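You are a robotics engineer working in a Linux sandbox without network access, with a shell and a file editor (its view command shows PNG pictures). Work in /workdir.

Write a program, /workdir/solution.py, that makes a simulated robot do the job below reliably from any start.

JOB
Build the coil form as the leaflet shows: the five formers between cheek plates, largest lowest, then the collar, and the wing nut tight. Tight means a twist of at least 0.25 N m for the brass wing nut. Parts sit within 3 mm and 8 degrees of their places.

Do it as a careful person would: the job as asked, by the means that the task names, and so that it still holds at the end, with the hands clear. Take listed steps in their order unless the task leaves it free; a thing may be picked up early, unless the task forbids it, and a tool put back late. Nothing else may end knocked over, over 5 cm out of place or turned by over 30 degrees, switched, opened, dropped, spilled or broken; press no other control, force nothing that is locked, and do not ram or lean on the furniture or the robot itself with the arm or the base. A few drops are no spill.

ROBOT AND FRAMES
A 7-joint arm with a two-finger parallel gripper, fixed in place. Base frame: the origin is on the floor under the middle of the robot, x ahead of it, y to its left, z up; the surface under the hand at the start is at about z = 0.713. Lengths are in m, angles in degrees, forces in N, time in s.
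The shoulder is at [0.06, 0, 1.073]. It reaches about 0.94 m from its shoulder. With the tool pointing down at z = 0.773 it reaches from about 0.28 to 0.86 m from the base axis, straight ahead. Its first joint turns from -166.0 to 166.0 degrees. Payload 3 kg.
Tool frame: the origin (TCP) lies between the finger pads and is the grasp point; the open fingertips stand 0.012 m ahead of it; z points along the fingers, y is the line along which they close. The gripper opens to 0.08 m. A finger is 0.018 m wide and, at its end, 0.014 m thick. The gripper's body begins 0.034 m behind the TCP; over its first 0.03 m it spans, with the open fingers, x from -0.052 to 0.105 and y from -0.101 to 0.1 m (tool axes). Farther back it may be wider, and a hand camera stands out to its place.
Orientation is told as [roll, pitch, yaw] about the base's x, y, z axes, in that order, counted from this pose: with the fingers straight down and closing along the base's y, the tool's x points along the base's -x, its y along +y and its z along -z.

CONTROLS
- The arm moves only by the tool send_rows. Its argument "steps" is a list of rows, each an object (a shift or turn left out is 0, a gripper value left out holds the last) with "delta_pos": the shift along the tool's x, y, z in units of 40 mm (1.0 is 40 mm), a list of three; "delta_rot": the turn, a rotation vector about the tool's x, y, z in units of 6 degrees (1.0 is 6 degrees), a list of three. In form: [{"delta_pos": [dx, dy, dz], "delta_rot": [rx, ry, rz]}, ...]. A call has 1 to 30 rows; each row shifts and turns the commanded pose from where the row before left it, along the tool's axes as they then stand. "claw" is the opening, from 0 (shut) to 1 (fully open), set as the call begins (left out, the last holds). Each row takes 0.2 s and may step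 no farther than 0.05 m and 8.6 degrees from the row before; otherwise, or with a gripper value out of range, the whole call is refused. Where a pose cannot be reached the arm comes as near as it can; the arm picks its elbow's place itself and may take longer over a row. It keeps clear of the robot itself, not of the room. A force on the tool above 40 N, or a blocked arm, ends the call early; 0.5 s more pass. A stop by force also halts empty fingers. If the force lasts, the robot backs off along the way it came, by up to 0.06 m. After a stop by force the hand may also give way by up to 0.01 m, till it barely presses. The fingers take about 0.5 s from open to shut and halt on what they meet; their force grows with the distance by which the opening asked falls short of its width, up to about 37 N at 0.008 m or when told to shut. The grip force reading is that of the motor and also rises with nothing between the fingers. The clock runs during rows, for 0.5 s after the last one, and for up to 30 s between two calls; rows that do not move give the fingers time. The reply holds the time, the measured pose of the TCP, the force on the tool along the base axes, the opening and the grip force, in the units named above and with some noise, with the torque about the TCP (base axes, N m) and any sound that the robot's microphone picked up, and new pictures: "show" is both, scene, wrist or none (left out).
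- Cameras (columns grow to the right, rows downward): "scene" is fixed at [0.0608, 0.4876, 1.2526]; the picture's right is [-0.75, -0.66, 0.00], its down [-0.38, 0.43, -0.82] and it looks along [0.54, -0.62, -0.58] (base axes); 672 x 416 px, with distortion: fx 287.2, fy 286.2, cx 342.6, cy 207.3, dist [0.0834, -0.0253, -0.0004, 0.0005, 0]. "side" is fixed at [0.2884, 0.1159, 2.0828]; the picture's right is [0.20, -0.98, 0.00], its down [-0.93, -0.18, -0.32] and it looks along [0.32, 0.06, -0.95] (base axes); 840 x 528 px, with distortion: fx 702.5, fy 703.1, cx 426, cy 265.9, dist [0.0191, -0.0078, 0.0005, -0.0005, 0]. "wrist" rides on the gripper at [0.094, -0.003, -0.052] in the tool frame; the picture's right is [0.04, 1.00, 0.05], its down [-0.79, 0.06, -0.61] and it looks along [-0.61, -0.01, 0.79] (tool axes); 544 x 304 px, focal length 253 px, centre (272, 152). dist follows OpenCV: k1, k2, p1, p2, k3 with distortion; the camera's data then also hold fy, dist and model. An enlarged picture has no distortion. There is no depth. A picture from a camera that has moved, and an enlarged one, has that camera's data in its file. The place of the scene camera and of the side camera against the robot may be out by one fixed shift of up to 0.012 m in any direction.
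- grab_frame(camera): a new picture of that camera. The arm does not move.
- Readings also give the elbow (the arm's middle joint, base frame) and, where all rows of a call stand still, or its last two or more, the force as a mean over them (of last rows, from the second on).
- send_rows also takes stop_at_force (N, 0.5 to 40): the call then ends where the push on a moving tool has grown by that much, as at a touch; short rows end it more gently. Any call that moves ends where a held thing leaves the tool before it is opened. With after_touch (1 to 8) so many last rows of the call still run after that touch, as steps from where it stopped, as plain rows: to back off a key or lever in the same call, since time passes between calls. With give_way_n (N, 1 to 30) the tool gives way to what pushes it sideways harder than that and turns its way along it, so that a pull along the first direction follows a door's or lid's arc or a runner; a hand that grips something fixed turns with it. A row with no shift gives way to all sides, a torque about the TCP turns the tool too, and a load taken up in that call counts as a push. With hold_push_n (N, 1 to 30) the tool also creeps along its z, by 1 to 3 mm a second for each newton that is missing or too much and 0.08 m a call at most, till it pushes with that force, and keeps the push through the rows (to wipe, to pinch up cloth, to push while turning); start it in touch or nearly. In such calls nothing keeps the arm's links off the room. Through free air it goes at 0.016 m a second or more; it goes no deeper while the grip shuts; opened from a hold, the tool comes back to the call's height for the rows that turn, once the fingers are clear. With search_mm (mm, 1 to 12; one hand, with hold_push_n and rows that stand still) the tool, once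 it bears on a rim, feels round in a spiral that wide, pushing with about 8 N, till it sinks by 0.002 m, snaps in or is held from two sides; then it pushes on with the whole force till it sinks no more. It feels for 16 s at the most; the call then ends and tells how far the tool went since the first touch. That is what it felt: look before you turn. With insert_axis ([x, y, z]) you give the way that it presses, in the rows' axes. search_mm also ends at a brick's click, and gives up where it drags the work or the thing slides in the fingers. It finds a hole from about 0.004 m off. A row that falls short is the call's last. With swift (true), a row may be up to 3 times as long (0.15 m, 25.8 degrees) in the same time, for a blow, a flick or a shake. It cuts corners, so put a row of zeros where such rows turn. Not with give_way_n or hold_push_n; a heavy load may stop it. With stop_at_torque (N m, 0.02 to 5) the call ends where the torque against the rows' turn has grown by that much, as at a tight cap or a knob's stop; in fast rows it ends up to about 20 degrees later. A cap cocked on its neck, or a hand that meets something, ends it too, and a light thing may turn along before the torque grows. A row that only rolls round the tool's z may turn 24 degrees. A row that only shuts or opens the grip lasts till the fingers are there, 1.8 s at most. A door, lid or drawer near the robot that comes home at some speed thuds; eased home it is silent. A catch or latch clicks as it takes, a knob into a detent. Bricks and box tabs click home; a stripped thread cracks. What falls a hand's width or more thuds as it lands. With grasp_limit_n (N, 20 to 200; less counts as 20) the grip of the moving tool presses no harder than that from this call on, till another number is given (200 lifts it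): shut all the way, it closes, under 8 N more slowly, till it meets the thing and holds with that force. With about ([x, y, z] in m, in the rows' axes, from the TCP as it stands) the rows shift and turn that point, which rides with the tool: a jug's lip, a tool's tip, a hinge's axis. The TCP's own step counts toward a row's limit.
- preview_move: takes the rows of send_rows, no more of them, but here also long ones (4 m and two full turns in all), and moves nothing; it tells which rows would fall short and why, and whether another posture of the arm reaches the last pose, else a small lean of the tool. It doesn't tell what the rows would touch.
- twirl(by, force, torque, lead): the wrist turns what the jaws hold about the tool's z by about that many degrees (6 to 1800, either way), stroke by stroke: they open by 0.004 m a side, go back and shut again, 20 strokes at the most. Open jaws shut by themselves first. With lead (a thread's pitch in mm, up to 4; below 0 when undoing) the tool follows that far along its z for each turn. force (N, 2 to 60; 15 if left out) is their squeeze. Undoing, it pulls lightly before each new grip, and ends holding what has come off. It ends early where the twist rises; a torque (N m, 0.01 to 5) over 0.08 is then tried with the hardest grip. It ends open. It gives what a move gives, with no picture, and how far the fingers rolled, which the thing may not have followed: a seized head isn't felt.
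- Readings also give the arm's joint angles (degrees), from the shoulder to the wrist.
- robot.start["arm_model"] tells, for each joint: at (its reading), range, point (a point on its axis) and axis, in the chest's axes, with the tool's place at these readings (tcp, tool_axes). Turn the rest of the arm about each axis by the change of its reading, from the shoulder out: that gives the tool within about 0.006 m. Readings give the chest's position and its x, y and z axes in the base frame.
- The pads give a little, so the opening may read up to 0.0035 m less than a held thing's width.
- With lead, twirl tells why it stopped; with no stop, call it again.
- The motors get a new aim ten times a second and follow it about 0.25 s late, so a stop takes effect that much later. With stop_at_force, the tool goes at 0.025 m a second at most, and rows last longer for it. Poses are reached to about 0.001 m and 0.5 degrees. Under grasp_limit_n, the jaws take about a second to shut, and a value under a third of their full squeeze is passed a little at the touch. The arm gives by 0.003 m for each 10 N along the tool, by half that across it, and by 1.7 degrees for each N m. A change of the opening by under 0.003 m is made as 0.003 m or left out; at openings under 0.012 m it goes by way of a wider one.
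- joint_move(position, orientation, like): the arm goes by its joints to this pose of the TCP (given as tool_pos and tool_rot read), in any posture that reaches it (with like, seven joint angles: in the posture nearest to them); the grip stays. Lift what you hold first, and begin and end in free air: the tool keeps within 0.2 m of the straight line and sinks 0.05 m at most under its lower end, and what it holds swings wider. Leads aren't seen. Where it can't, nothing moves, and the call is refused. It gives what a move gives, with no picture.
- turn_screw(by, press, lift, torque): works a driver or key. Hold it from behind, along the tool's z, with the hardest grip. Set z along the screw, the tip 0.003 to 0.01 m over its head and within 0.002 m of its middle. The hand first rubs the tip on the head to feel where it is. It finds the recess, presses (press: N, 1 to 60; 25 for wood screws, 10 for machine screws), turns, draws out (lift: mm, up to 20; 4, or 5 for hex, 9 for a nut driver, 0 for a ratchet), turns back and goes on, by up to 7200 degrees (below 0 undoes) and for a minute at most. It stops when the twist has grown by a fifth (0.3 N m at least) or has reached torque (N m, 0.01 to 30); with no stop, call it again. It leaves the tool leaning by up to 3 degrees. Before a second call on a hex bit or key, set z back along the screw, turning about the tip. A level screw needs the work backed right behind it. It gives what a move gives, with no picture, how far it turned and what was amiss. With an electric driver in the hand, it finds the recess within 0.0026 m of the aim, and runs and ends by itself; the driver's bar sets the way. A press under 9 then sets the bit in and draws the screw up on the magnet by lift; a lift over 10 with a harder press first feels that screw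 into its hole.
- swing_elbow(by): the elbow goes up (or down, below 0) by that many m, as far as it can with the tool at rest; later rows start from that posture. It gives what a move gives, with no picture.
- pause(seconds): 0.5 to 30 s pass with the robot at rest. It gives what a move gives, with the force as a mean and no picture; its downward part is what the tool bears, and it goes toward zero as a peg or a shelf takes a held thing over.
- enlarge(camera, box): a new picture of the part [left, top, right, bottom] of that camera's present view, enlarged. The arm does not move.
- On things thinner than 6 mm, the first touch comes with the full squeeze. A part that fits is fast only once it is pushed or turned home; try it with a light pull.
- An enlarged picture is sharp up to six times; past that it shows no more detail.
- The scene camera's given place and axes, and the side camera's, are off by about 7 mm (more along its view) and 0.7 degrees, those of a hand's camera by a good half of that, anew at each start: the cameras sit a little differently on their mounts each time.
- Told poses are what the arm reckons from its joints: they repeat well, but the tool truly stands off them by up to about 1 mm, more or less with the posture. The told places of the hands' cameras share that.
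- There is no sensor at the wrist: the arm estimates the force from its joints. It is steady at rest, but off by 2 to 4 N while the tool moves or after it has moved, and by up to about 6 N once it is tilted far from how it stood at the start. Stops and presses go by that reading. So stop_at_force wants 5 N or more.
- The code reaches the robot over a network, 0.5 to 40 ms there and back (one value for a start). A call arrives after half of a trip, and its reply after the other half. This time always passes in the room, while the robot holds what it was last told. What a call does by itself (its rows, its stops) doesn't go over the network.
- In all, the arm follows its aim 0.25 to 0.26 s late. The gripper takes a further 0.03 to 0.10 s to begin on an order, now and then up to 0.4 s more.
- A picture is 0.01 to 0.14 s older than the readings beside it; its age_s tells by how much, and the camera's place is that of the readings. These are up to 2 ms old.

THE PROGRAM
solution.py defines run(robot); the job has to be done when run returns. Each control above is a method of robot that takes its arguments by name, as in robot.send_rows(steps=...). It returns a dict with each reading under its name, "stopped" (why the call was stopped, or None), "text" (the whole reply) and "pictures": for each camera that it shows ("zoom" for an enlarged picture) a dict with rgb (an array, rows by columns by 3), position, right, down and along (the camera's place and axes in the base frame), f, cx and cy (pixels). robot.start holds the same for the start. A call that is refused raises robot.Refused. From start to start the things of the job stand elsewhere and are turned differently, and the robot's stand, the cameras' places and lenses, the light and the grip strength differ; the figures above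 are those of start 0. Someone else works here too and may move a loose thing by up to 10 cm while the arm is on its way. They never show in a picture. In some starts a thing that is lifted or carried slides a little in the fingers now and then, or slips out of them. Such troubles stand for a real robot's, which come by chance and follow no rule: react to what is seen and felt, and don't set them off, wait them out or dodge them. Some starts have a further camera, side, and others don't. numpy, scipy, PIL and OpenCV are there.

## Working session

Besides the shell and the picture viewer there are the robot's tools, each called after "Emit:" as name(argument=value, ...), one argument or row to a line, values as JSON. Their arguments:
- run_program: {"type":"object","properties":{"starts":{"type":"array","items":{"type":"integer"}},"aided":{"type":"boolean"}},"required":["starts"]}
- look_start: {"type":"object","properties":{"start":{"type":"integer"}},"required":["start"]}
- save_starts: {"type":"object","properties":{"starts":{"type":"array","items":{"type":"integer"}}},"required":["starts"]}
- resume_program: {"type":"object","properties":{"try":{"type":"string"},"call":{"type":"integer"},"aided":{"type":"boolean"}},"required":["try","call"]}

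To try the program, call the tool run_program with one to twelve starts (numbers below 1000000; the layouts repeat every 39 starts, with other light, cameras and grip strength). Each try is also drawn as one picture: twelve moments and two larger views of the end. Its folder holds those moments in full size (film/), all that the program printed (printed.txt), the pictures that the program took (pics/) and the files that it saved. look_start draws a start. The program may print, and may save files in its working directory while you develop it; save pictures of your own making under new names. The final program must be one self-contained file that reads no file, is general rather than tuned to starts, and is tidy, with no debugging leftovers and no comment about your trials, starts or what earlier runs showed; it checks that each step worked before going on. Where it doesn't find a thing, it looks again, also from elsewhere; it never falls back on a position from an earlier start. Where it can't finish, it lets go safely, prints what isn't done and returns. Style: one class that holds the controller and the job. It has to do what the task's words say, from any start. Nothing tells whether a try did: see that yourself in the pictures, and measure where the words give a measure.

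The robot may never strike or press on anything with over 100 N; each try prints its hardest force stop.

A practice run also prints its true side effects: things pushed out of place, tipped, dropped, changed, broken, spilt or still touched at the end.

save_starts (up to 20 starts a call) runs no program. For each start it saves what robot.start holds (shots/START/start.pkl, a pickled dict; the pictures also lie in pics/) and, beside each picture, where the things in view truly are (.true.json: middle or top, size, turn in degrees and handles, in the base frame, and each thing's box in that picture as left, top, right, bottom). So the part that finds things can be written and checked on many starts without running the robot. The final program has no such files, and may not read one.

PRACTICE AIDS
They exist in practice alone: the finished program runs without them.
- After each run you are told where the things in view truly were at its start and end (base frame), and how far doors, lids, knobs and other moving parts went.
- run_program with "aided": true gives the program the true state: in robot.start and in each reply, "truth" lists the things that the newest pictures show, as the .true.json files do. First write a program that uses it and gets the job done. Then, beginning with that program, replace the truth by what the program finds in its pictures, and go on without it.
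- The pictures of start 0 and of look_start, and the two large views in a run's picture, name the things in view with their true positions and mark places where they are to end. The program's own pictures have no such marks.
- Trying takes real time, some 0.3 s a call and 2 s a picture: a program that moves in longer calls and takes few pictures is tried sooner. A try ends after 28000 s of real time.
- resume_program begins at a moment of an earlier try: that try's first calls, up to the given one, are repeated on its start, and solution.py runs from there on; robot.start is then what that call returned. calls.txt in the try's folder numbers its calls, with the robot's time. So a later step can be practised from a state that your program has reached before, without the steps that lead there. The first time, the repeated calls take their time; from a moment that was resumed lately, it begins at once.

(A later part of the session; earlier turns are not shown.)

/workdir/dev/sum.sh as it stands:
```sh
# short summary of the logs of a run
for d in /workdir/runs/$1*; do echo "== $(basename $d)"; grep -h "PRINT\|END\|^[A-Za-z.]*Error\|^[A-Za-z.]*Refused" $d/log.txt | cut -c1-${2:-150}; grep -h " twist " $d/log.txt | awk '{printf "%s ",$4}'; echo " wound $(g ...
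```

Emit:
run_program(
  starts=[254,255,256,257,258,259,260,261,263,264,265,266],
  aided=true,
)

```text
start 254: the program ran to its end; ended at 928 s after 653 calls; force stops 0; side effects: none; picture: runs/024_start254/film.png
truly, at the start (base frame, m): former arbor middle [0.344, 0.478, 0.787], turned 107.0 degrees; brown cheek plate middle [-0.024, 0.712, 0.737], turned -19.0 degrees; red coil former middle [0.653, 0.363, 0.733], turned 10.0 degrees; brown cheek plate middle [0.04, 0.652, 0.737], turned 142.0 degrees; yellow coil former middle [0.534, 0.352, 0.733], turned -80.0 degrees; brown cheek plate middle [0.102, 0.592, 0.737], turned -78.0 degrees; green coil former middle [0.594, 0.48, 0.733], turned 138.0 degrees; brown cheek plate middle [0.073, 0.818, 0.737], turned 156.0 degrees; blue coil former middle [0.555, 0.291, 0.733], turned -158.0 degrees; brown cheek plate middle [0.14, 0.751, 0.737], turned -69.0 degrees; white coil former middle [0.495, 0.416, 0.733], turned -150.0 degrees; brown cheek plate middle [0.203, 0.686, 0.737], turned 144.0 degrees; clamp collar middle [0.425, 0.334, 0.732], turned 55.0 degrees; brass wing nut middle [0.479, 0.264, 0.737], turned -90.0 degrees; former board middle [0.55, 0.372, 0.722], turned -56.0 degrees
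truly, at the end (base frame, m): former arbor middle [0.344, 0.478, 0.787], turned 107.0 degrees; brown cheek plate middle [0.344, 0.478, 0.835], turned 106.0 degrees; red coil former middle [0.344, 0.479, 0.756], turned 107.0 degrees; brown cheek plate middle [0.344, 0.479, 0.765], turned 107.0 degrees; yellow coil former middle [0.344, 0.478, 0.774], turned 106.0 degrees; brown cheek plate middle [0.344, 0.478, 0.748], turned -73.0 degrees; green coil former middle [0.344, 0.478, 0.791], turned -73.0 degrees; brown cheek plate middle [0.344, 0.478, 0.8], turned -74.0 degrees; blue coil former middle [0.344, 0.478, 0.809], turned -73.0 degrees; brown cheek plate middle [0.344, 0.478, 0.783], turned 107.0 degrees; white coil former middle [0.344, 0.478, 0.826], turned -73.0 degrees; brown cheek plate middle [0.344, 0.478, 0.818], turned -74.0 degrees; clamp collar middle [0.343, 0.478, 0.842], turned 88.0 degrees; brass wing nut middle [0.344, 0.478, 0.858], turned -122.0 degrees; former board middle [0.55, 0.372, 0.722], turned -56.0 degrees; coil form leaflet middle [0.603, 0.732, 0.85], turned -45.0 degrees
The coil form is built and the wing nut is tight.

start 255: the program ran to its end; ended at 870 s after 637 calls; force stops 0; side effects: none; picture: runs/024_start255/film.png
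truly, at the start (base frame, m): former arbor middle [0.352, 0.421, 0.776], turned -23.0 degrees; brown cheek plate middle [-0.003, 0.62, 0.728], turned -42.0 degrees; red coil former middle [0.496, 0.24, 0.722], turned -12.0 degrees; brown cheek plate middle [0.055, 0.55, 0.728], turned 120.0 degrees; yellow coil former middle [0.618, 0.299, 0.722], turned -47.0 degrees; brown cheek plate middle [0.107, 0.486, 0.728], turned 141.0 degrees; green coil former middle [0.519, 0.378, 0.722], turned 127.0 degrees; brown cheek plate middle [0.111, 0.713, 0.728], turned -56.0 degrees; blue coil former middle [0.546, 0.189, 0.722], turned 167.0 degrees; brown cheek plate middle [0.169, 0.644, 0.728], turned -26.0 degrees; white coil former middle [0.439, 0.289, 0.722], turned -41.0 degrees; brown cheek plate middle [0.224, 0.577, 0.728], turned -19.0 degrees; clamp collar middle [0.399, 0.228, 0.72], turned -75.0 degrees; brass wing nut middle [0.444, 0.189, 0.725], turned 175.0 degrees; cheek board middle [0.112, 0.6, 0.716], turned -51.0 degrees
truly, at the end (base frame, m): former arbor middle [0.352, 0.421, 0.776], turned -23.0 degrees; brown cheek plate middle [0.352, 0.421, 0.737], turned -23.0 degrees; red coil former middle [0.352, 0.421, 0.745], turned -23.0 degrees; brown cheek plate middle [0.352, 0.421, 0.772], turned -24.0 degrees; yellow coil former middle [0.352, 0.421, 0.763], turned -23.0 degrees; brown cheek plate middle [0.352, 0.421, 0.789], turned 156.0 degrees; green coil former middle [0.352, 0.421, 0.781], turned 159.0 degrees; brown cheek plate middle [0.352, 0.421, 0.754], turned 157.0 degrees; blue coil former middle [0.352, 0.421, 0.798], turned 159.0 degrees; brown cheek plate middle [0.352, 0.421, 0.825], turned 157.0 degrees; white coil former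 middle [0.352, 0.421, 0.816], turned -23.0 degrees; brown cheek plate middle [0.352, 0.421, 0.807], turned -23.0 degrees; clamp collar middle [0.352, 0.421, 0.832], turned -61.0 degrees; brass wing nut middle [0.352, 0.421, 0.848], turned -161.0 degrees; former board middle [0.515, 0.278, 0.711], turned -44.0 degrees; cheek board middle [0.112, 0.6, 0.716], turned -51.0 degrees
The coil form is built and the wing nut is tight.

start 256: the program ran to its end; ended at 1079 s after 754 calls; force stops 0; side effects: none; picture: runs/024_start256/film.png
truly, at the start (base frame, m): former arbor middle [0.36, 0.512, 0.781], turned 78.0 degrees; brown cheek plate middle [0.018, 0.759, 0.725], turned 80.0 degrees; red coil former middle [0.648, 0.394, 0.72], turned -63.0 degrees; brown cheek plate middle [0.06, 0.677, 0.725], turned -74.0 degrees; yellow coil former middle [0.54, 0.381, 0.72], turned -62.0 degrees; brown cheek plate middle [0.091, 0.596, 0.725], turned -54.0 degrees; green coil former middle [0.526, 0.481, 0.72], turned 1.0 degrees; brown cheek plate middle [0.156, 0.826, 0.725], turned 107.0 degrees; blue coil former middle [0.564, 0.281, 0.72], turned 71.0 degrees; brown cheek plate middle [0.192, 0.732, 0.725], turned 117.0 degrees; white coil former middle [0.485, 0.406, 0.72], turned -58.0 degrees; brown cheek plate middle [0.221, 0.656, 0.725], turned -65.0 degrees; clamp collar middle [0.421, 0.33, 0.719], turned 148.0 degrees; brass wing nut middle [0.523, 0.248, 0.724], turned 96.0 degrees; cheek board middle [0.123, 0.709, 0.713], turned -66.0 degrees
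truly, at the end (base frame, m): former arbor middle [0.36, 0.512, 0.781], turned 78.0 degrees; brown cheek plate middle [0.36, 0.513, 0.777], turned 77.0 degrees; red coil former middle [0.36, 0.512, 0.747], turned -102.0 degrees; brown cheek plate middle [0.361, 0.512, 0.738], turned 78.0 degrees; yellow coil former middle [0.361, 0.512, 0.767], turned -102.0 degrees; brown cheek plate middle [0.361, 0.512, 0.757], turned -102.0 degrees; green coil former middle [0.361, 0.512, 0.786], turned 78.0 degrees; brown cheek plate middle [0.36, 0.512, 0.835], turned -105.0 degrees; blue coil former middle [0.361, 0.512, 0.806], turned 77.0 degrees; brown cheek plate middle [0.361, 0.512, 0.816], turned -104.0 degrees; white coil former middle [0.361, 0.513, 0.825], turned -104.0 degrees; brown cheek plate middle [0.361, 0.513, 0.796], turned 77.0 degrees; clamp collar middle [0.361, 0.513, 0.843], turned -180.0 degrees; brass wing nut middle [0.36, 0.512, 0.86], turned -132.0 degrees; former board middle [0.55, 0.363, 0.709], turned -41.0 degrees; coil form leaflet middle [0.599, 0.711, 0.828], turned -44.0 degrees
Trying again: the red former slipped out of the fingers.
Trying again: the red former slipped out of the fingers.
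Trying again: the red former is not where it was.
The coil form is built and the wing nut is tight.

start 257: the program ran to its end; ended at 1017 s after 680 calls; force stops 0; side effects: none; picture: runs/024_start257/film.png
truly, at the start (base frame, m): former arbor middle [0.533, 0.577, 0.777], turned -118.0 degrees; brown cheek plate middle [0.205, 0.723, 0.722], turned 135.0 degrees; red coil former middle [0.763, 0.353, 0.718], turned 112.0 degrees; brown cheek plate middle [0.254, 0.655, 0.722], turned -49.0 degrees; yellow coil former middle [0.653, 0.355, 0.718], turned -148.0 degrees; brown cheek plate middle [0.312, 0.589, 0.722], turned 98.0 degrees; green coil former middle [0.691, 0.455, 0.718], turned 128.0 degrees; brown cheek plate middle [0.318, 0.808, 0.722], turned 121.0 degrees; blue coil former middle [0.685, 0.273, 0.718], turned 149.0 degrees; brown cheek plate middle [0.374, 0.744, 0.722], turned -47.0 degrees; white coil former middle [0.575, 0.391, 0.718], turned -34.0 degrees; brown cheek plate middle [0.422, 0.683, 0.722], turned 125.0 degrees; clamp collar middle [0.525, 0.317, 0.717], turned -115.0 degrees; brass wing nut middle [0.609, 0.243, 0.722], turned 161.0 degrees
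truly, at the end (base frame, m): former arbor middle [0.533, 0.577, 0.777], turned -118.0 degrees; brown cheek plate middle [0.533, 0.577, 0.772], turned -117.0 degrees; red coil former middle [0.533, 0.577, 0.744], turned 62.0 degrees; brown cheek plate middle [0.533, 0.577, 0.753], turned 63.0 degrees; yellow coil former middle [0.533, 0.577, 0.763], turned 63.0 degrees; brown cheek plate middle [0.534, 0.577, 0.734], turned -118.0 degrees; green coil former middle [0.533, 0.577, 0.782], turned -117.0 degrees; brown cheek plate middle [0.533, 0.577, 0.829], turned 62.0 degrees; blue coil former middle [0.534, 0.577, 0.801], turned 63.0 degrees; brown cheek plate middle [0.533, 0.578, 0.791], turned 62.0 degrees; white coil former middle [0.533, 0.578, 0.82], turned -118.0 degrees; brown cheek plate middle [0.533, 0.578, 0.81], turned 62.0 degrees; clamp collar middle [0.533, 0.578, 0.837], turned 125.0 degrees; brass wing nut middle [0.533, 0.577, 0.854], turned -144.0 degrees; former board middle [0.662, 0.349, 0.706], turned -53.0 degrees; cheek board middle [0.314, 0.694, 0.711], turned -51.0 degrees
Trying again: the red former slipped out of the fingers.
The coil form is built and the wing nut is tight.

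start 258: the program ran to its end; ended at 955 s after 672 calls; force stops 0; side effects: none; picture: runs/024_start258/film.png
truly, at the start (base frame, m): former arbor middle [0.411, 0.534, 0.787], turned 43.0 degrees; brown cheek plate middle [0.019, 0.703, 0.735], turned -33.0 degrees; red coil former middle [0.522, 0.35, 0.728], turned -59.0 degrees; brown cheek plate middle [0.094, 0.665, 0.735], turned 164.0 degrees; yellow coil former middle [0.631, 0.356, 0.728], turned -62.0 degrees; brown cheek plate middle [0.175, 0.63, 0.735], turned -47.0 degrees; green coil former middle [0.551, 0.447, 0.728], turned 77.0 degrees; brown cheek plate middle [0.072, 0.814, 0.735], turned -176.0 degrees; blue coil former middle [0.524, 0.265, 0.728], turned -138.0 degrees; brown cheek plate middle [0.154, 0.776, 0.735], turned 152.0 degrees; white coil former middle [0.448, 0.378, 0.728], turned -176.0 degrees; brown cheek plate middle [0.235, 0.738, 0.735], turned -57.0 degrees; clamp collar middle [0.393, 0.319, 0.727], turned -164.0 degrees; brass wing nut middle [0.459, 0.247, 0.732], turned 75.0 degrees; former board middle [0.527, 0.355, 0.717], turned -49.0 degrees
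truly, at the end (base frame, m): former arbor middle [0.411, 0.534, 0.787], turned 43.0 degrees; brown cheek plate middle [0.411, 0.534, 0.783], turned -140.0 degrees; red coil former middle [0.411, 0.534, 0.755], turned 42.0 degrees; brown cheek plate middle [0.411, 0.534, 0.802], turned -138.0 degrees; yellow coil former middle [0.411, 0.534, 0.774], turned 42.0 degrees; brown cheek plate middle [0.411, 0.534, 0.746], turned 42.0 degrees; green coil former middle [0.41, 0.534, 0.793], turned -138.0 degrees; brown cheek plate middle [0.411, 0.534, 0.821], turned 42.0 degrees; blue coil former middle [0.411, 0.534, 0.811], turned 42.0 degrees; brown cheek plate middle [0.411, 0.534, 0.84], turned 41.0 degrees; white coil former middle [0.411, 0.534, 0.83], turned -138.0 degrees; brown cheek plate middle [0.41, 0.534, 0.764], turned -138.0 degrees; clamp collar middle [0.411, 0.534, 0.848], turned -141.0 degrees; brass wing nut middle [0.411, 0.534, 0.864], turned 12.0 degrees; former board middle [0.527, 0.355, 0.717], turned -49.0 degrees; coil form leaflet middle [0.602, 0.732, 0.842], turned -42.0 degrees
Trying again: the red former is not where it was.
The coil form is built and the wing nut is tight.

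start 259: the program ran to its end; ended at 919 s after 626 calls; force stops 0; side effects: none; picture: runs/024_start259/film.png
truly, at the start (base frame, m): former arbor middle [0.698, 0.264, 0.779], turned 161.0 degrees; brown cheek plate middle [0.375, 0.448, 0.725], turned -28.0 degrees; red coil former middle [0.924, 0.031, 0.72], turned -84.0 degrees; brown cheek plate middle [0.452, 0.393, 0.725], turned -21.0 degrees; yellow coil former middle [0.79, 0.051, 0.72], turned 117.0 degrees; brown cheek plate middle [0.527, 0.342, 0.725], turned -21.0 degrees; green coil former middle [0.829, 0.145, 0.72], turned -142.0 degrees; brown cheek plate middle [0.442, 0.56, 0.725], turned -25.0 degrees; blue coil former middle [0.827, -0.001, 0.72], turned 127.0 degrees; brown cheek plate middle [0.517, 0.508, 0.725], turned -24.0 degrees; white coil former middle [0.715, 0.102, 0.72], turned -134.0 degrees; brown cheek plate middle [0.599, 0.451, 0.725], turned -45.0 degrees; clamp collar middle [0.693, 0.009, 0.719], turned -78.0 degrees; brass wing nut middle [0.728, -0.067, 0.722], turned -143.0 degrees
truly, at the end (base frame, m): former arbor middle [0.699, 0.264, 0.779], turned 161.0 degrees; brown cheek plate middle [0.699, 0.264, 0.756], turned -19.0 degrees; red coil former middle [0.699, 0.264, 0.746], turned -19.0 degrees; brown cheek plate middle [0.699, 0.264, 0.775], turned -19.0 degrees; yellow coil former middle [0.699, 0.264, 0.765], turned 160.0 degrees; brown cheek plate middle [0.699, 0.264, 0.737], turned -19.0 degrees; green coil former middle [0.699, 0.264, 0.784], turned -20.0 degrees; brown cheek plate middle [0.699, 0.264, 0.794], turned -20.0 degrees; blue coil former middle [0.699, 0.264, 0.804], turned 161.0 degrees; brown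 cheek plate middle [0.699, 0.264, 0.813], turned -19.0 degrees; white coil former middle [0.699, 0.264, 0.823], turned -19.0 degrees; brown cheek plate middle [0.699, 0.264, 0.832], turned -19.0 degrees; clamp collar middle [0.699, 0.264, 0.84], turned 123.0 degrees; brass wing nut middle [0.699, 0.264, 0.857], turned 156.0 degrees; coil form leaflet middle [0.948, 0.364, 0.834], turned -54.0 degrees; former board middle [0.804, 0.047, 0.708], turned -51.0 degrees
The coil form is built and the wing nut is tight.

start 260: the program ran to its end; ended at 1447 s after 939 calls; force stops 2, the hardest at 40 N; side effects: none; picture: runs/024_start260/film.png
truly, at the start (base frame, m): former arbor middle [0.488, 0.456, 0.784], turned 28.0 degrees; brown cheek plate middle [0.098, 0.328, 0.725], turned -13.0 degrees; red coil former middle [0.709, 0.339, 0.722], turned 11.0 degrees; brown cheek plate middle [0.184, 0.326, 0.725], turned 10.0 degrees; yellow coil former middle [0.792, 0.444, 0.722], turned 29.0 degrees; brown cheek plate middle [0.264, 0.326, 0.725], turned 177.0 degrees; green coil former middle [0.666, 0.47, 0.722], turned -164.0 degrees; brown cheek plate middle [0.101, 0.47, 0.725], turned 175.0 degrees; blue coil former middle [0.778, 0.283, 0.722], turned 176.0 degrees; brown cheek plate middle [0.192, 0.463, 0.725], turned 165.0 degrees; white coil former middle [0.638, 0.354, 0.722], turned 128.0 degrees; brown cheek plate middle [0.271, 0.456, 0.725], turned -19.0 degrees; clamp collar middle [0.655, 0.256, 0.721], turned 68.0 degrees; brass wing nut middle [0.717, 0.239, 0.726], turned 98.0 degrees
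truly, at the end (base frame, m): former arbor middle [0.488, 0.456, 0.784], turned 28.0 degrees; brown cheek plate middle [0.488, 0.456, 0.84], turned 25.0 degrees; red coil former middle [0.488, 0.456, 0.75], turned -153.0 degrees; brown cheek plate middle [0.488, 0.456, 0.82], turned 26.0 degrees; yellow coil former middle [0.488, 0.456, 0.77], turned -153.0 degrees; brown cheek plate middle [0.488, 0.456, 0.76], turned -152.0 degrees; green coil former middle [0.488, 0.456, 0.79], turned 27.0 degrees; brown cheek plate middle [0.488, 0.456, 0.74], turned -152.0 degrees; blue coil former middle [0.488, 0.456, 0.81], turned 26.0 degrees; brown cheek plate middle [0.488, 0.456, 0.8], turned -153.0 degrees; white coil former middle [0.488, 0.456, 0.83], turned -155.0 degrees; brown cheek plate middle [0.488, 0.456, 0.78], turned 27.0 degrees; clamp collar middle [0.488, 0.456, 0.848], turned -123.0 degrees; brass wing nut middle [0.488, 0.456, 0.866], turned -77.0 degrees; coil form leaflet middle [0.581, 0.718, 0.832], turned -8.0 degrees; former board middle [0.714, 0.359, 0.71], turned -13.0 degrees
Trying again: the blue former is not where it was.
Trying again: the cheek plate slipped out of the fingers.
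Trying again: the fingers landed on something beside the cheek plate.
Trying again: the fingers landed on something beside the cheek plate.
Trying again: the fingers landed on something beside the cheek plate.
Trying again: the fingers landed on something beside the cheek plate.
Trying again: the fingers landed on something beside the cheek plate.
Trying again: the fingers did not close on the cheek plate.
Trying again: the fingers landed on something beside the cheek plate.
Trying again: the fingers landed on something beside the cheek plate.
Trying again: the fingers landed on something beside the cheek plate.
Trying again: the fingers landed on something beside the cheek plate.
Trying again: the cheek plate is not where it was.
The coil form is built and the wing nut is tight.

start 261: the program ran to its end; ended at 986 s after 688 calls; force stops 0; side effects: none; picture: runs/024_start261/film.png
truly, at the start (base frame, m): former arbor middle [0.307, 0.467, 0.777], turned -171.0 degrees; brown cheek plate middle [0.018, 0.6, 0.725], turned 157.0 degrees; red coil former middle [0.473, 0.263, 0.721], turned -4.0 degrees; brown cheek plate middle [0.097, 0.575, 0.725], turned 161.0 degrees; yellow coil former middle [0.581, 0.322, 0.721], turned -111.0 degrees; brown cheek plate middle [0.181, 0.549, 0.725], turned 157.0 degrees; green coil former middle [0.502, 0.382, 0.721], turned 17.0 degrees; brown cheek plate middle [0.066, 0.726, 0.725], turned -38.0 degrees; blue coil former middle [0.539, 0.208, 0.721], turned -153.0 degrees; brown cheek plate middle [0.14, 0.697, 0.725], turned -39.0 degrees; white coil former middle [0.401, 0.266, 0.721], turned -156.0 degrees; brown cheek plate middle [0.222, 0.682, 0.725], turned -19.0 degrees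; clamp collar middle [0.373, 0.23, 0.719], turned -62.0 degrees; brass wing nut middle [0.453, 0.158, 0.724], turned 109.0 degrees; former board middle [0.492, 0.285, 0.71], turned -36.0 degrees; coil form leaflet middle [0.564, 0.697, 0.833], turned -42.0 degrees
truly, at the end (base frame, m): former arbor middle [0.307, 0.467, 0.777], turned -171.0 degrees; brown cheek plate middle [0.307, 0.467, 0.737], turned -171.0 degrees; red coil former middle [0.307, 0.467, 0.746], turned 9.0 degrees; brown cheek plate middle [0.307, 0.467, 0.755], turned -171.0 degrees; yellow coil former middle [0.307, 0.467, 0.764], turned 8.0 degrees; brown cheek plate middle [0.307, 0.466, 0.773], turned -171.0 degrees; green coil former middle [0.307, 0.466, 0.782], turned 9.0 degrees; brown cheek plate middle [0.307, 0.466, 0.791], turned -171.0 degrees; blue coil former middle [0.307, 0.466, 0.8], turned 9.0 degrees; brown cheek plate middle [0.307, 0.466, 0.809], turned -171.0 degrees; white coil former middle [0.307, 0.466, 0.818], turned -172.0 degrees; brown cheek plate middle [0.307, 0.466, 0.827], turned -173.0 degrees; clamp collar middle [0.307, 0.466, 0.834], turned 13.0 degrees; brass wing nut middle [0.307, 0.467, 0.85], turned -64.0 degrees; cheek board middle [0.12, 0.637, 0.714], turned -17.0 degrees; former board middle [0.492, 0.285, 0.71], turned -36.0 degrees
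Trying again: the cheek plate slipped out of the fingers.
Trying again: the yellow former is not where it was.
Trying again: the cheek plate did not go over the post.
The coil form is built and the wing nut is tight.

start 263: the program ran to its end; ended at 976 s after 674 calls; force stops 0; side effects: none; picture: runs/024_start263/film.png
truly, at the start (base frame, m): former arbor middle [0.446, 0.503, 0.776], turned 38.0 degrees; brown cheek plate middle [0.117, 0.715, 0.722], turned -55.0 degrees; red coil former middle [0.736, 0.346, 0.718], turned -33.0 degrees; brown cheek plate middle [0.167, 0.651, 0.722], turned 118.0 degrees; yellow coil former middle [0.617, 0.348, 0.718], turned 85.0 degrees; brown cheek plate middle [0.214, 0.577, 0.722], turned 123.0 degrees; green coil former middle [0.647, 0.458, 0.718], turned -101.0 degrees; brown cheek plate middle [0.222, 0.784, 0.722], turned -44.0 degrees; blue coil former middle [0.667, 0.234, 0.718], turned -55.0 degrees; brown cheek plate middle [0.268, 0.721, 0.722], turned 133.0 degrees; white coil former middle [0.544, 0.36, 0.718], turned -30.0 degrees; brown cheek plate middle [0.317, 0.648, 0.722], turned -80.0 degrees; clamp collar middle [0.532, 0.281, 0.716], turned 16.0 degrees; brass wing nut middle [0.591, 0.22, 0.722], turned 55.0 degrees
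truly, at the end (base frame, m): former arbor middle [0.446, 0.503, 0.776], turned 38.0 degrees; brown cheek plate middle [0.446, 0.503, 0.753], turned -142.0 degrees; red coil former middle [0.446, 0.503, 0.744], turned -143.0 degrees; brown cheek plate middle [0.446, 0.503, 0.734], turned -143.0 degrees; yellow coil former middle [0.446, 0.503, 0.763], turned -142.0 degrees; brown cheek plate middle [0.446, 0.503, 0.772], turned -143.0 degrees; green coil former middle [0.446, 0.504, 0.781], turned -142.0 degrees; brown cheek plate middle [0.446, 0.503, 0.809], turned -142.0 degrees; blue coil former middle [0.446, 0.503, 0.8], turned 38.0 degrees; brown cheek plate middle [0.446, 0.503, 0.828], turned 37.0 degrees; white coil former middle [0.446, 0.503, 0.819], turned 37.0 degrees; brown cheek plate middle [0.446, 0.503, 0.791], turned -142.0 degrees; clamp collar middle [0.446, 0.503, 0.836], turned 151.0 degrees; brass wing nut middle [0.446, 0.503, 0.852], turned -103.0 degrees; former board middle [0.632, 0.342, 0.707], turned -45.0 degrees; coil form leaflet middle [0.737, 0.643, 0.833], turned -40.0 degrees
The coil form is built and the wing nut is tight.

start 264: the program ran to its end; ended at 1094 s after 752 calls; force stops 0; side effects: none; picture: runs/024_start264/film.png
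truly, at the start (base frame, m): former arbor middle [0.431, 0.591, 0.787], turned -57.0 degrees; brown cheek plate middle [0.078, 0.768, 0.737], turned 121.0 degrees; red coil former middle [0.7, 0.439, 0.731], turned 134.0 degrees; brown cheek plate middle [0.123, 0.699, 0.737], turned -49.0 degrees; yellow coil former middle [0.57, 0.386, 0.731], turned 11.0 degrees; brown cheek plate middle [0.169, 0.631, 0.737], turned 119.0 degrees; green coil former middle [0.571, 0.517, 0.731], turned 86.0 degrees; brown cheek plate middle [0.185, 0.836, 0.737], turned -59.0 degrees; blue coil former middle [0.646, 0.339, 0.731], turned 11.0 degrees; brown cheek plate middle [0.23, 0.768, 0.737], turned -51.0 degrees; white coil former middle [0.496, 0.437, 0.731], turned -173.0 degrees; brown cheek plate middle [0.282, 0.704, 0.737], turned 110.0 degrees; clamp collar middle [0.481, 0.318, 0.73], turned -31.0 degrees; brass wing nut middle [0.548, 0.271, 0.735], turned -42.0 degrees
truly, at the end (base frame, m): former arbor middle [0.431, 0.591, 0.787], turned -57.0 degrees; brown cheek plate middle [0.431, 0.591, 0.747], turned -58.0 degrees; red coil former middle [0.431, 0.591, 0.756], turned 123.0 degrees; brown cheek plate middle [0.431, 0.591, 0.765], turned -57.0 degrees; yellow coil former middle [0.431, 0.591, 0.774], turned 123.0 degrees; brown cheek plate middle [0.431, 0.591, 0.783], turned 122.0 degrees; green coil former middle [0.431, 0.591, 0.792], turned 122.0 degrees; brown cheek plate middle [0.431, 0.591, 0.838], turned -59.0 degrees; blue coil former middle [0.431, 0.591, 0.811], turned 122.0 degrees; brown cheek plate middle [0.431, 0.591, 0.82], turned 122.0 degrees; white coil former middle [0.431, 0.591, 0.829], turned 122.0 degrees; brown cheek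 plate middle [0.431, 0.591, 0.801], turned -57.0 degrees; clamp collar middle [0.431, 0.591, 0.846], turned 154.0 degrees; brass wing nut middle [0.431, 0.591, 0.862], turned 152.0 degrees; former board middle [0.583, 0.415, 0.72], turned -29.0 degrees; cheek board middle [0.179, 0.733, 0.725], turned -56.0 degrees
Trying again: the red former slipped out of the fingers.
Trying again: the green former slipped out of the fingers.
Trying again: the blue former slipped out of the fingers.
Trying again: the blue former slipped out of the fingers.
The coil form is built and the wing nut is tight.

start 265: the program ran to its end; ended at 949 s after 681 calls; force stops 0; side effects: none; picture: runs/024_start265/film.png
truly, at the start (base frame, m): former arbor middle [0.449, 0.472, 0.771], turned 131.0 degrees; brown cheek plate middle [0.11, 0.672, 0.722], turned 162.0 degrees; red coil former middle [0.743, 0.258, 0.718], turned -6.0 degrees; brown cheek plate middle [0.17, 0.608, 0.722], turned 140.0 degrees; yellow coil former middle [0.58, 0.253, 0.718], turned -110.0 degrees; brown cheek plate middle [0.216, 0.546, 0.722], turned -40.0 degrees; green coil former middle [0.622, 0.41, 0.718], turned 137.0 degrees; brown cheek plate middle [0.218, 0.763, 0.722], turned 119.0 degrees; blue coil former middle [0.628, 0.167, 0.718], turned -19.0 degrees; brown cheek plate middle [0.265, 0.695, 0.722], turned 108.0 degrees; white coil former middle [0.527, 0.327, 0.718], turned -45.0 degrees; brown cheek plate middle [0.326, 0.634, 0.722], turned 128.0 degrees; clamp collar middle [0.485, 0.241, 0.716], turned -121.0 degrees; brass wing nut middle [0.566, 0.203, 0.72], turned -26.0 degrees; cheek board middle [0.217, 0.653, 0.711], turned -51.0 degrees
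truly, at the end (base frame, m): former arbor middle [0.449, 0.472, 0.771], turned 131.0 degrees; brown cheek plate middle [0.449, 0.472, 0.802], turned 131.0 degrees; red coil former middle [0.449, 0.472, 0.741], turned 131.0 degrees; brown cheek plate middle [0.449, 0.472, 0.732], turned 131.0 degrees; yellow coil former middle [0.449, 0.472, 0.759], turned -49.0 degrees; brown cheek plate middle [0.45, 0.472, 0.785], turned -48.0 degrees; green coil former middle [0.449, 0.472, 0.776], turned 131.0 degrees; brown cheek plate middle [0.449, 0.472, 0.75], turned -49.0 degrees; blue coil former middle [0.45, 0.472, 0.794], turned -49.0 degrees; brown cheek plate middle [0.449, 0.472, 0.767], turned -49.0 degrees; white coil former middle [0.449, 0.472, 0.811], turned -49.0 degrees; brown cheek plate middle [0.449, 0.472, 0.82], turned 131.0 degrees; clamp collar middle [0.45, 0.472, 0.827], turned -98.0 degrees; brass wing nut middle [0.449, 0.472, 0.842], turned 8.0 degrees; former board middle [0.618, 0.267, 0.707], turned -47.0 degrees; cheek board middle [0.217, 0.653, 0.711], turned -50.0 degrees
Trying again: the red former is not where it was.
Trying again: the wing nut slipped out of the fingers.
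The coil form is built and the wing nut is tight.

start 266: the program ran to its end; ended at 978 s after 697 calls; force stops 0; side effects: none; picture: runs/024_start266/film.png
truly, at the start (base frame, m): former arbor middle [0.604, 0.322, 0.779], turned 85.0 degrees; brown cheek plate middle [0.239, 0.404, 0.721], turned 161.0 degrees; red coil former middle [0.682, 0.093, 0.718], turned -149.0 degrees; brown cheek plate middle [0.317, 0.373, 0.721], turned -26.0 degrees; yellow coil former middle [0.839, 0.086, 0.718], turned 135.0 degrees; brown cheek plate middle [0.396, 0.334, 0.721], turned -42.0 degrees; green coil former middle [0.734, 0.193, 0.718], turned 115.0 degrees; brown cheek plate middle [0.298, 0.526, 0.721], turned 151.0 degrees; blue coil former middle [0.719, -0.015, 0.718], turned 108.0 degrees; brown cheek plate middle [0.373, 0.495, 0.721], turned 139.0 degrees; white coil former middle [0.619, 0.149, 0.718], turned 116.0 degrees; brown cheek plate middle [0.445, 0.455, 0.721], turned -40.0 degrees; clamp collar middle [0.601, 0.071, 0.716], turned 43.0 degrees; brass wing nut middle [0.621, 0.011, 0.72], turned -50.0 degrees; cheek board middle [0.347, 0.432, 0.709], turned -25.0 degrees; former board middle [0.706, 0.096, 0.706], turned -56.0 degrees
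truly, at the end (base frame, m): former arbor middle [0.604, 0.322, 0.779], turned 85.0 degrees; brown cheek plate middle [0.603, 0.322, 0.755], turned 85.0 degrees; red coil former middle [0.604, 0.322, 0.745], turned -95.0 degrees; brown cheek plate middle [0.604, 0.321, 0.775], turned -95.0 degrees; yellow coil former middle [0.604, 0.321, 0.765], turned -95.0 degrees; brown cheek plate middle [0.604, 0.321, 0.735], turned -95.0 degrees; green coil former middle [0.604, 0.321, 0.785], turned 85.0 degrees; brown cheek plate middle [0.604, 0.321, 0.795], turned 85.0 degrees; blue coil former middle [0.603, 0.321, 0.805], turned 85.0 degrees; brown cheek plate middle [0.603, 0.321, 0.815], turned 85.0 degrees; white coil former middle [0.603, 0.321, 0.825], turned 85.0 degrees; brown cheek plate middle [0.604, 0.321, 0.835], turned -96.0 degrees; clamp collar middle [0.604, 0.321, 0.843], turned 152.0 degrees; brass wing nut middle [0.604, 0.322, 0.86], turned -4.0 degrees; coil form leaflet middle [0.827, 0.436, 0.828], turned -43.0 degrees; former board middle [0.706, 0.096, 0.706], turned -56.0 degrees
Trying again: the cheek plate slipped out of the fingers.
Trying again: the cheek plate slipped out of the fingers.
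Trying again: the wing nut is not where it was.
The coil form is built and the wing nut is tight.
```

```bash
cd /workdir && sh dev/sum.sh 024 110 | grep -v "Trying" ; grep -n "PRINT\| grasp\| drag" runs/024_start260/log.txt | cut -c1-220 | tail -50
```

```text
== 024_start254
650 924 PRINT The coil form is built and the wing nut is tight.
653 928 END 13 real 1433 cpu 55
0.20 0.02 -0.06 0.06 0.04 0.09 0.04 0.19 0.01 -0.01 -0.01 0.44 0.42 0.55  wound 0
== 024_start255
634 865 PRINT The coil form is built and the wing nut is tight.
637 870 END 13 real 1338 cpu 59
0.13 0.01 0.00 0.14 0.03 0.05 0.03 0.03 0.01 0.37 0.46  wound 0
== 024_start256
751 1074 PRINT The coil form is built and the wing nut is tight.
754 1079 END 13 real 1655 cpu 79
0.03 -0.02 -0.02 0.04 0.16 0.09 0.17 0.06 -0.01 -0.02 0.09 0.04 0.35 0.38 0.63  wound 0
== 024_start257
678 1014 PRINT The coil form is built and the wing nut is tight.
680 1016 END 13 real 1499 cpu 57
0.13 -0.08 -0.14 0.06 -0.04 0.01 0.02 -0.01 -0.06 0.00 0.02 0.11 0.54  wound 0
== 024_start258
669 950 PRINT The coil form is built and the wing nut is tight.
672 955 END 13 real 1545 cpu 62
0.03 0.02 0.00 0.20 -0.01 0.01 -0.01 0.11 -0.04 0.03 0.21 0.30 0.53  wound 0
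== 024_start259
624 916 PRINT The coil form is built and the wing nut is tight.
626 919 END 13 real 1387 cpu 52
0.04 -0.14 0.00 -0.01 0.03 -0.09 -0.02 0.02 0.22 0.40 0.53  wound 4
== 024_start260
936 1443 PRINT The coil form is built and the wing nut is tight.
939 1447 END 13 real 1864 cpu 87
0.05 0.02 0.03 0.07 0.01 0.02 0.01 0.15 0.06 0.14 0.09 0.62  wound 5
== 024_start261
685 983 PRINT The coil form is built and the wing nut is tight.
688 986 END 13 real 1532 cpu 54
-0.02 0.00 -0.03 -0.02 0.05 -0.12 0.03 -0.07 0.04 0.01 -0.05 0.38 0.37 0.69  wound 0
== 024_start263
671 973 PRINT The coil form is built and the wing nut is tight.
674 976 END 13 real 1506 cpu 66
0.20 -0.01 -0.01 -0.02 0.00 0.08 0.01 0.09 -0.12 0.13 -0.02 -0.03 0.49  wound 0
== 024_start264
750 1091 PRINT The coil form is built and the wing nut is tight.
752 1094 END 13 real 1610 cpu 64
-0.02 -0.05 0.12 0.01 -0.03 -0.02 -0.05 0.17 0.02 0.06 0.01 0.44 0.53  wound 0
== 024_start265
678 944 PRINT The coil form is built and the wing nut is tight.
681 949 END 13 real 1424 cpu 63
0.01 0.02 -0.04 0.08 0.01 0.02 0.00 0.28 0.48  wound 0
== 024_start266
694 974 PRINT The coil form is built and the wing nut is tight.
697 978 END 13 real 1386 cpu 59
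-0.02 0.01 0.01 0.03 0.08 0.06 0.04 0.49  wound 0
17:82 62  grasp cheek plate [100.  469.6 722.3] y84.9 t0.0 tool [30.9 -0.   7.9] y-0.0 t160.0 open 12.0 fall 26 [504.3   1.   44.    1. ]
44:131 120  grasp red former [708.7 338.7 714.6] y101.4 t0.0 tool [-19.4   0.   16.4] y-180.0 t150.0 open 8.1 fall 6 [648.2  44.3  45.1  67. ]
62:166 175  grasp cheek plate [263.6 324.7 722.2] y86.8 t0.0 tool [21.6 -0.   7.9] y-0.0 t160.0 open 8.0 fall 8 [403.7  16.   31.6 -11. ]
79:197 220  drag 2.18 [790.6 443.6 714.6] y119.2 t0.0 to [752.1 420.3 714.6] y79.2 t0.0 tool [ 0.2  0.8 29.8] y75.8 t140.0 0.06549433453337691 2.0s
90:213 255  grasp yellow former [751.9 417.9 714.7] y79.7 t0.0 tool [-16.1   0.   16.4] y-180.0 t150.0 open 12.0 fall 0 [680.9  42.9  34.9  95. ]
107:248 310  grasp cheek plate [270.8 454.8 722.2] y70.5 t0.0 tool [30.9 -0.  14.7] y-0.0 t160.0 open 6.7 fall 0 [531.8   2.1  48.   -3. ]
124:279 354  grasp green former [665.2 469.  714.6] y106.0 t0.0 tool [-13.    0.   16.4] y-180.0 t150.0 open 12.0 fall 3 [670.8  43.4  44.9  75. ]
141:309 401  grasp cheek plate [190.4 461.9 725. ] y74.9 t0.0 tool [21.6 -0.   7.9] y-0.0 t160.0 open 12.0 fall 0 [503.3   0.6  44.2  -1. ]
159:340 448  grasp blue former [776.7 282.6 714.6] y86.4 t0.0 tool [-4.   0.  15.9] y-180.0 t160.0 open 12.0 fall 12 [675.1  27.2  42.4  93. ]
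162:344 460 PRINT Trying again: the blue former is not where it was.
170:354 471  grasp blue former [705.  333.7 714.7] y87.8 t0.0 tool [-4.   0.  15.9] y-180.0 t160.0 open 11.8 fall 12 [630.4  32.6  33.3  91. ]
187:384 519  grasp cheek plate [ 97.8 326.9 722. ] y77.2 t0.0 tool [-30.9   0.   12.3] y-180.0 t180.0 open 12.0 fall 0 [ 248.2    0.2  -10.1 -173. ]
195:396 546 PRINT Trying again: the cheek plate slipped out of the fingers.
207:418 568  grasp cheek plate [183.9 325.8 721.7] y99.5 t0.0 tool [30.9 -0.  14.7] y-0.0 t160.0 open 12.0 fall 0 [376.8  18.6  29.6  -9. ]
224:455 617  grasp white former [637.2 352.9 714.5] y38.0 t0.0 tool [ 2.7 -0.  15.9] y-0.0 t160.0 open 12.0 fall 0 [677.2   2.1  69.8  -5. ]
241:488 663  grasp cheek plate [ 55.8 332.6 714.9] y86.8 t16.7 tool [ 4.  -0.  14.7] y-0.0 t160.0 open 12.0 fall 0 [361.8  25.9  32.5  35. ]
246:494 678 PRINT Trying again: the fingers landed on something beside the cheek plate.
252:501 685  grasp cheek plate [ 55.6 332.2 714.8] y86.8 t16.7 tool [36.9 -0.  14.7] y-0.0 t160.0 open 12.0 fall 0 [390.3  22.2  35.4  31. ]
257:507 700 PRINT Trying again: the fingers landed on something beside the cheek plate.
263:514 706  grasp cheek plate [ 55.9 332.5 714.8] y86.8 t16.8 tool [-21.6   0.   13.7] y-180.0 t170.0 open 12.0 fall 0 [ 320.6   50.3   20.9 -125. ]
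268:521 726 PRINT Trying again: the fingers landed on something beside the cheek plate.
274:528 737  drag 2.36 [ 55.9 332.7 713.8] y86.9 t16.8 to [ 38.4 314.8 713.8] y66.9 t16.8 tool [ 0.5 -5.7 19.3] y-58.0 t125.3 0.07 1.0s
285:547 768  grasp cheek plate [ 52.3 333.9 712.2] y86.5 t12.9 tool [12.4 -1.8  7.8] y-0.0 t156.4 open 12.0 fall 0 [357.    3.6  25.2   1. ]
290:557 786 PRINT Trying again: the fingers landed on something beside the cheek plate.
296:564 792  grasp cheek plate [ 52.1 333.9 712.2] y86.5 t12.9 tool [-12.4   0.   12.3] y-180.0 t180.0 open 12.0 fall 0 [331.3  82.8  13.  -99. ]
301:574 815 PRINT Trying again: the fingers landed on something beside the cheek plate.
307:581 827  grasp cheek plate [ 52.1 334.1 712.2] y86.5 t12.9 tool [-36.9   0.   13.7] y-180.0 t170.0 open 12.0 fall 0 [ 305.5   49.9   16.  -127. ]
313:591 851 PRINT Trying again: the fingers did not close on the cheek plate.
320:599 862  drag 3.22 [ 67.3 332.5 712.3] y88.8 t12.9 to [ 76.  340.8 712.3] y68.8 t12.9 tool [-0.8 -2.4 20.1] y-59.4 t138.4 0.07 3.9s
331:617 893  grasp cheek plate [ 65.  334.1 710.8] y86.7 t12.6 tool [36.9 -0.  14.7] y-0.0 t160.0 open 12.0 fall 0 [382.5  21.6  30.7  27. ]
336:626 911 PRINT Trying again: the fingers landed on something beside the cheek plate.
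342:633 918  grasp cheek plate [ 65.1 334.1 710.8] y86.8 t12.6 tool [ 4.  -1.8  8.1] y-0.0 t156.6 open 12.0 fall 0 [345.2   0.9  22.2   1. ]
347:640 933 PRINT Trying again: the fingers landed on something beside the cheek plate.
353:647 939  grasp cheek plate [ 64.9 334.3 710.8] y86.8 t12.6 tool [-21.6   0.   12.3] y-180.0 t180.0 open 12.0 fall 0 [329.4  92.1  12.3 -93. ]
358:658 963 PRINT Trying again: the fingers landed on something beside the cheek plate.
364:665 974  drag 3.66 [ 64.8 334.3 711.7] y86.3 t13.2 to [ 46.9 316.9 711.7] y16.3 t13.2 tool [-0.8 -5.6 19.3] y64.3 t161.1 0.07 5.3s
375:683 1006  grasp cheek plate [ 61.1 333.6 711. ] y81.6 t10.6 tool [36.9 -1.5  8.2] y-0.0 t165.6 open 12.0 fall 0 [294.1   4.3 -23.5   5. ]
384:689 1020 PRINT Trying again: the fingers landed on something beside the cheek plate.
391:697 1030  drag 3.56 [ 61.  334.3 711.1] y81.7 t10.6 to [ 43.4 352.1 711.1] y101.7 t10.6 tool [-0.1 -1.6 20.2] y-67.1 t139.5 0.07 3.7s
402:717 1064  grasp cheek plate [ 42.1 350.1 711.5] y102.2 t0.0 tool [12.4 -0.  14.7] y-0.0 t160.0 open 12.0 fall 0 [371.2   5.8  28.1  -3. ]
405:721 1074 PRINT Trying again: the cheek plate is not where it was.
411:729 1081  grasp cheek plate [ 42.5 350.2 710.3] y101.8 t7.6 tool [30.9 -0.  14.7] y-0.0 t160.0 open 12.0 fall 0 [395.6  16.7  32.7  11. ]
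428:767 1132  grasp collar [654.1 255.8 716.2] y-0.0 t0.0 tool [ 1.5 -1.3 14.9] y-40.0 t170.0 open 12.0 fall 0 [592.8  13.5  39.9  51. ]
443:797 1179  grasp wing nut [716.2 237.8 714.3] y98.0 t0.0 tool [ 0.   0.  14.5] y-0.0 t180.0 open 12.0 fall 0 [625.4   1.   38.5 -79. ]
520:936 1443 PRINT The coil form is built and the wing nut is tight.
```

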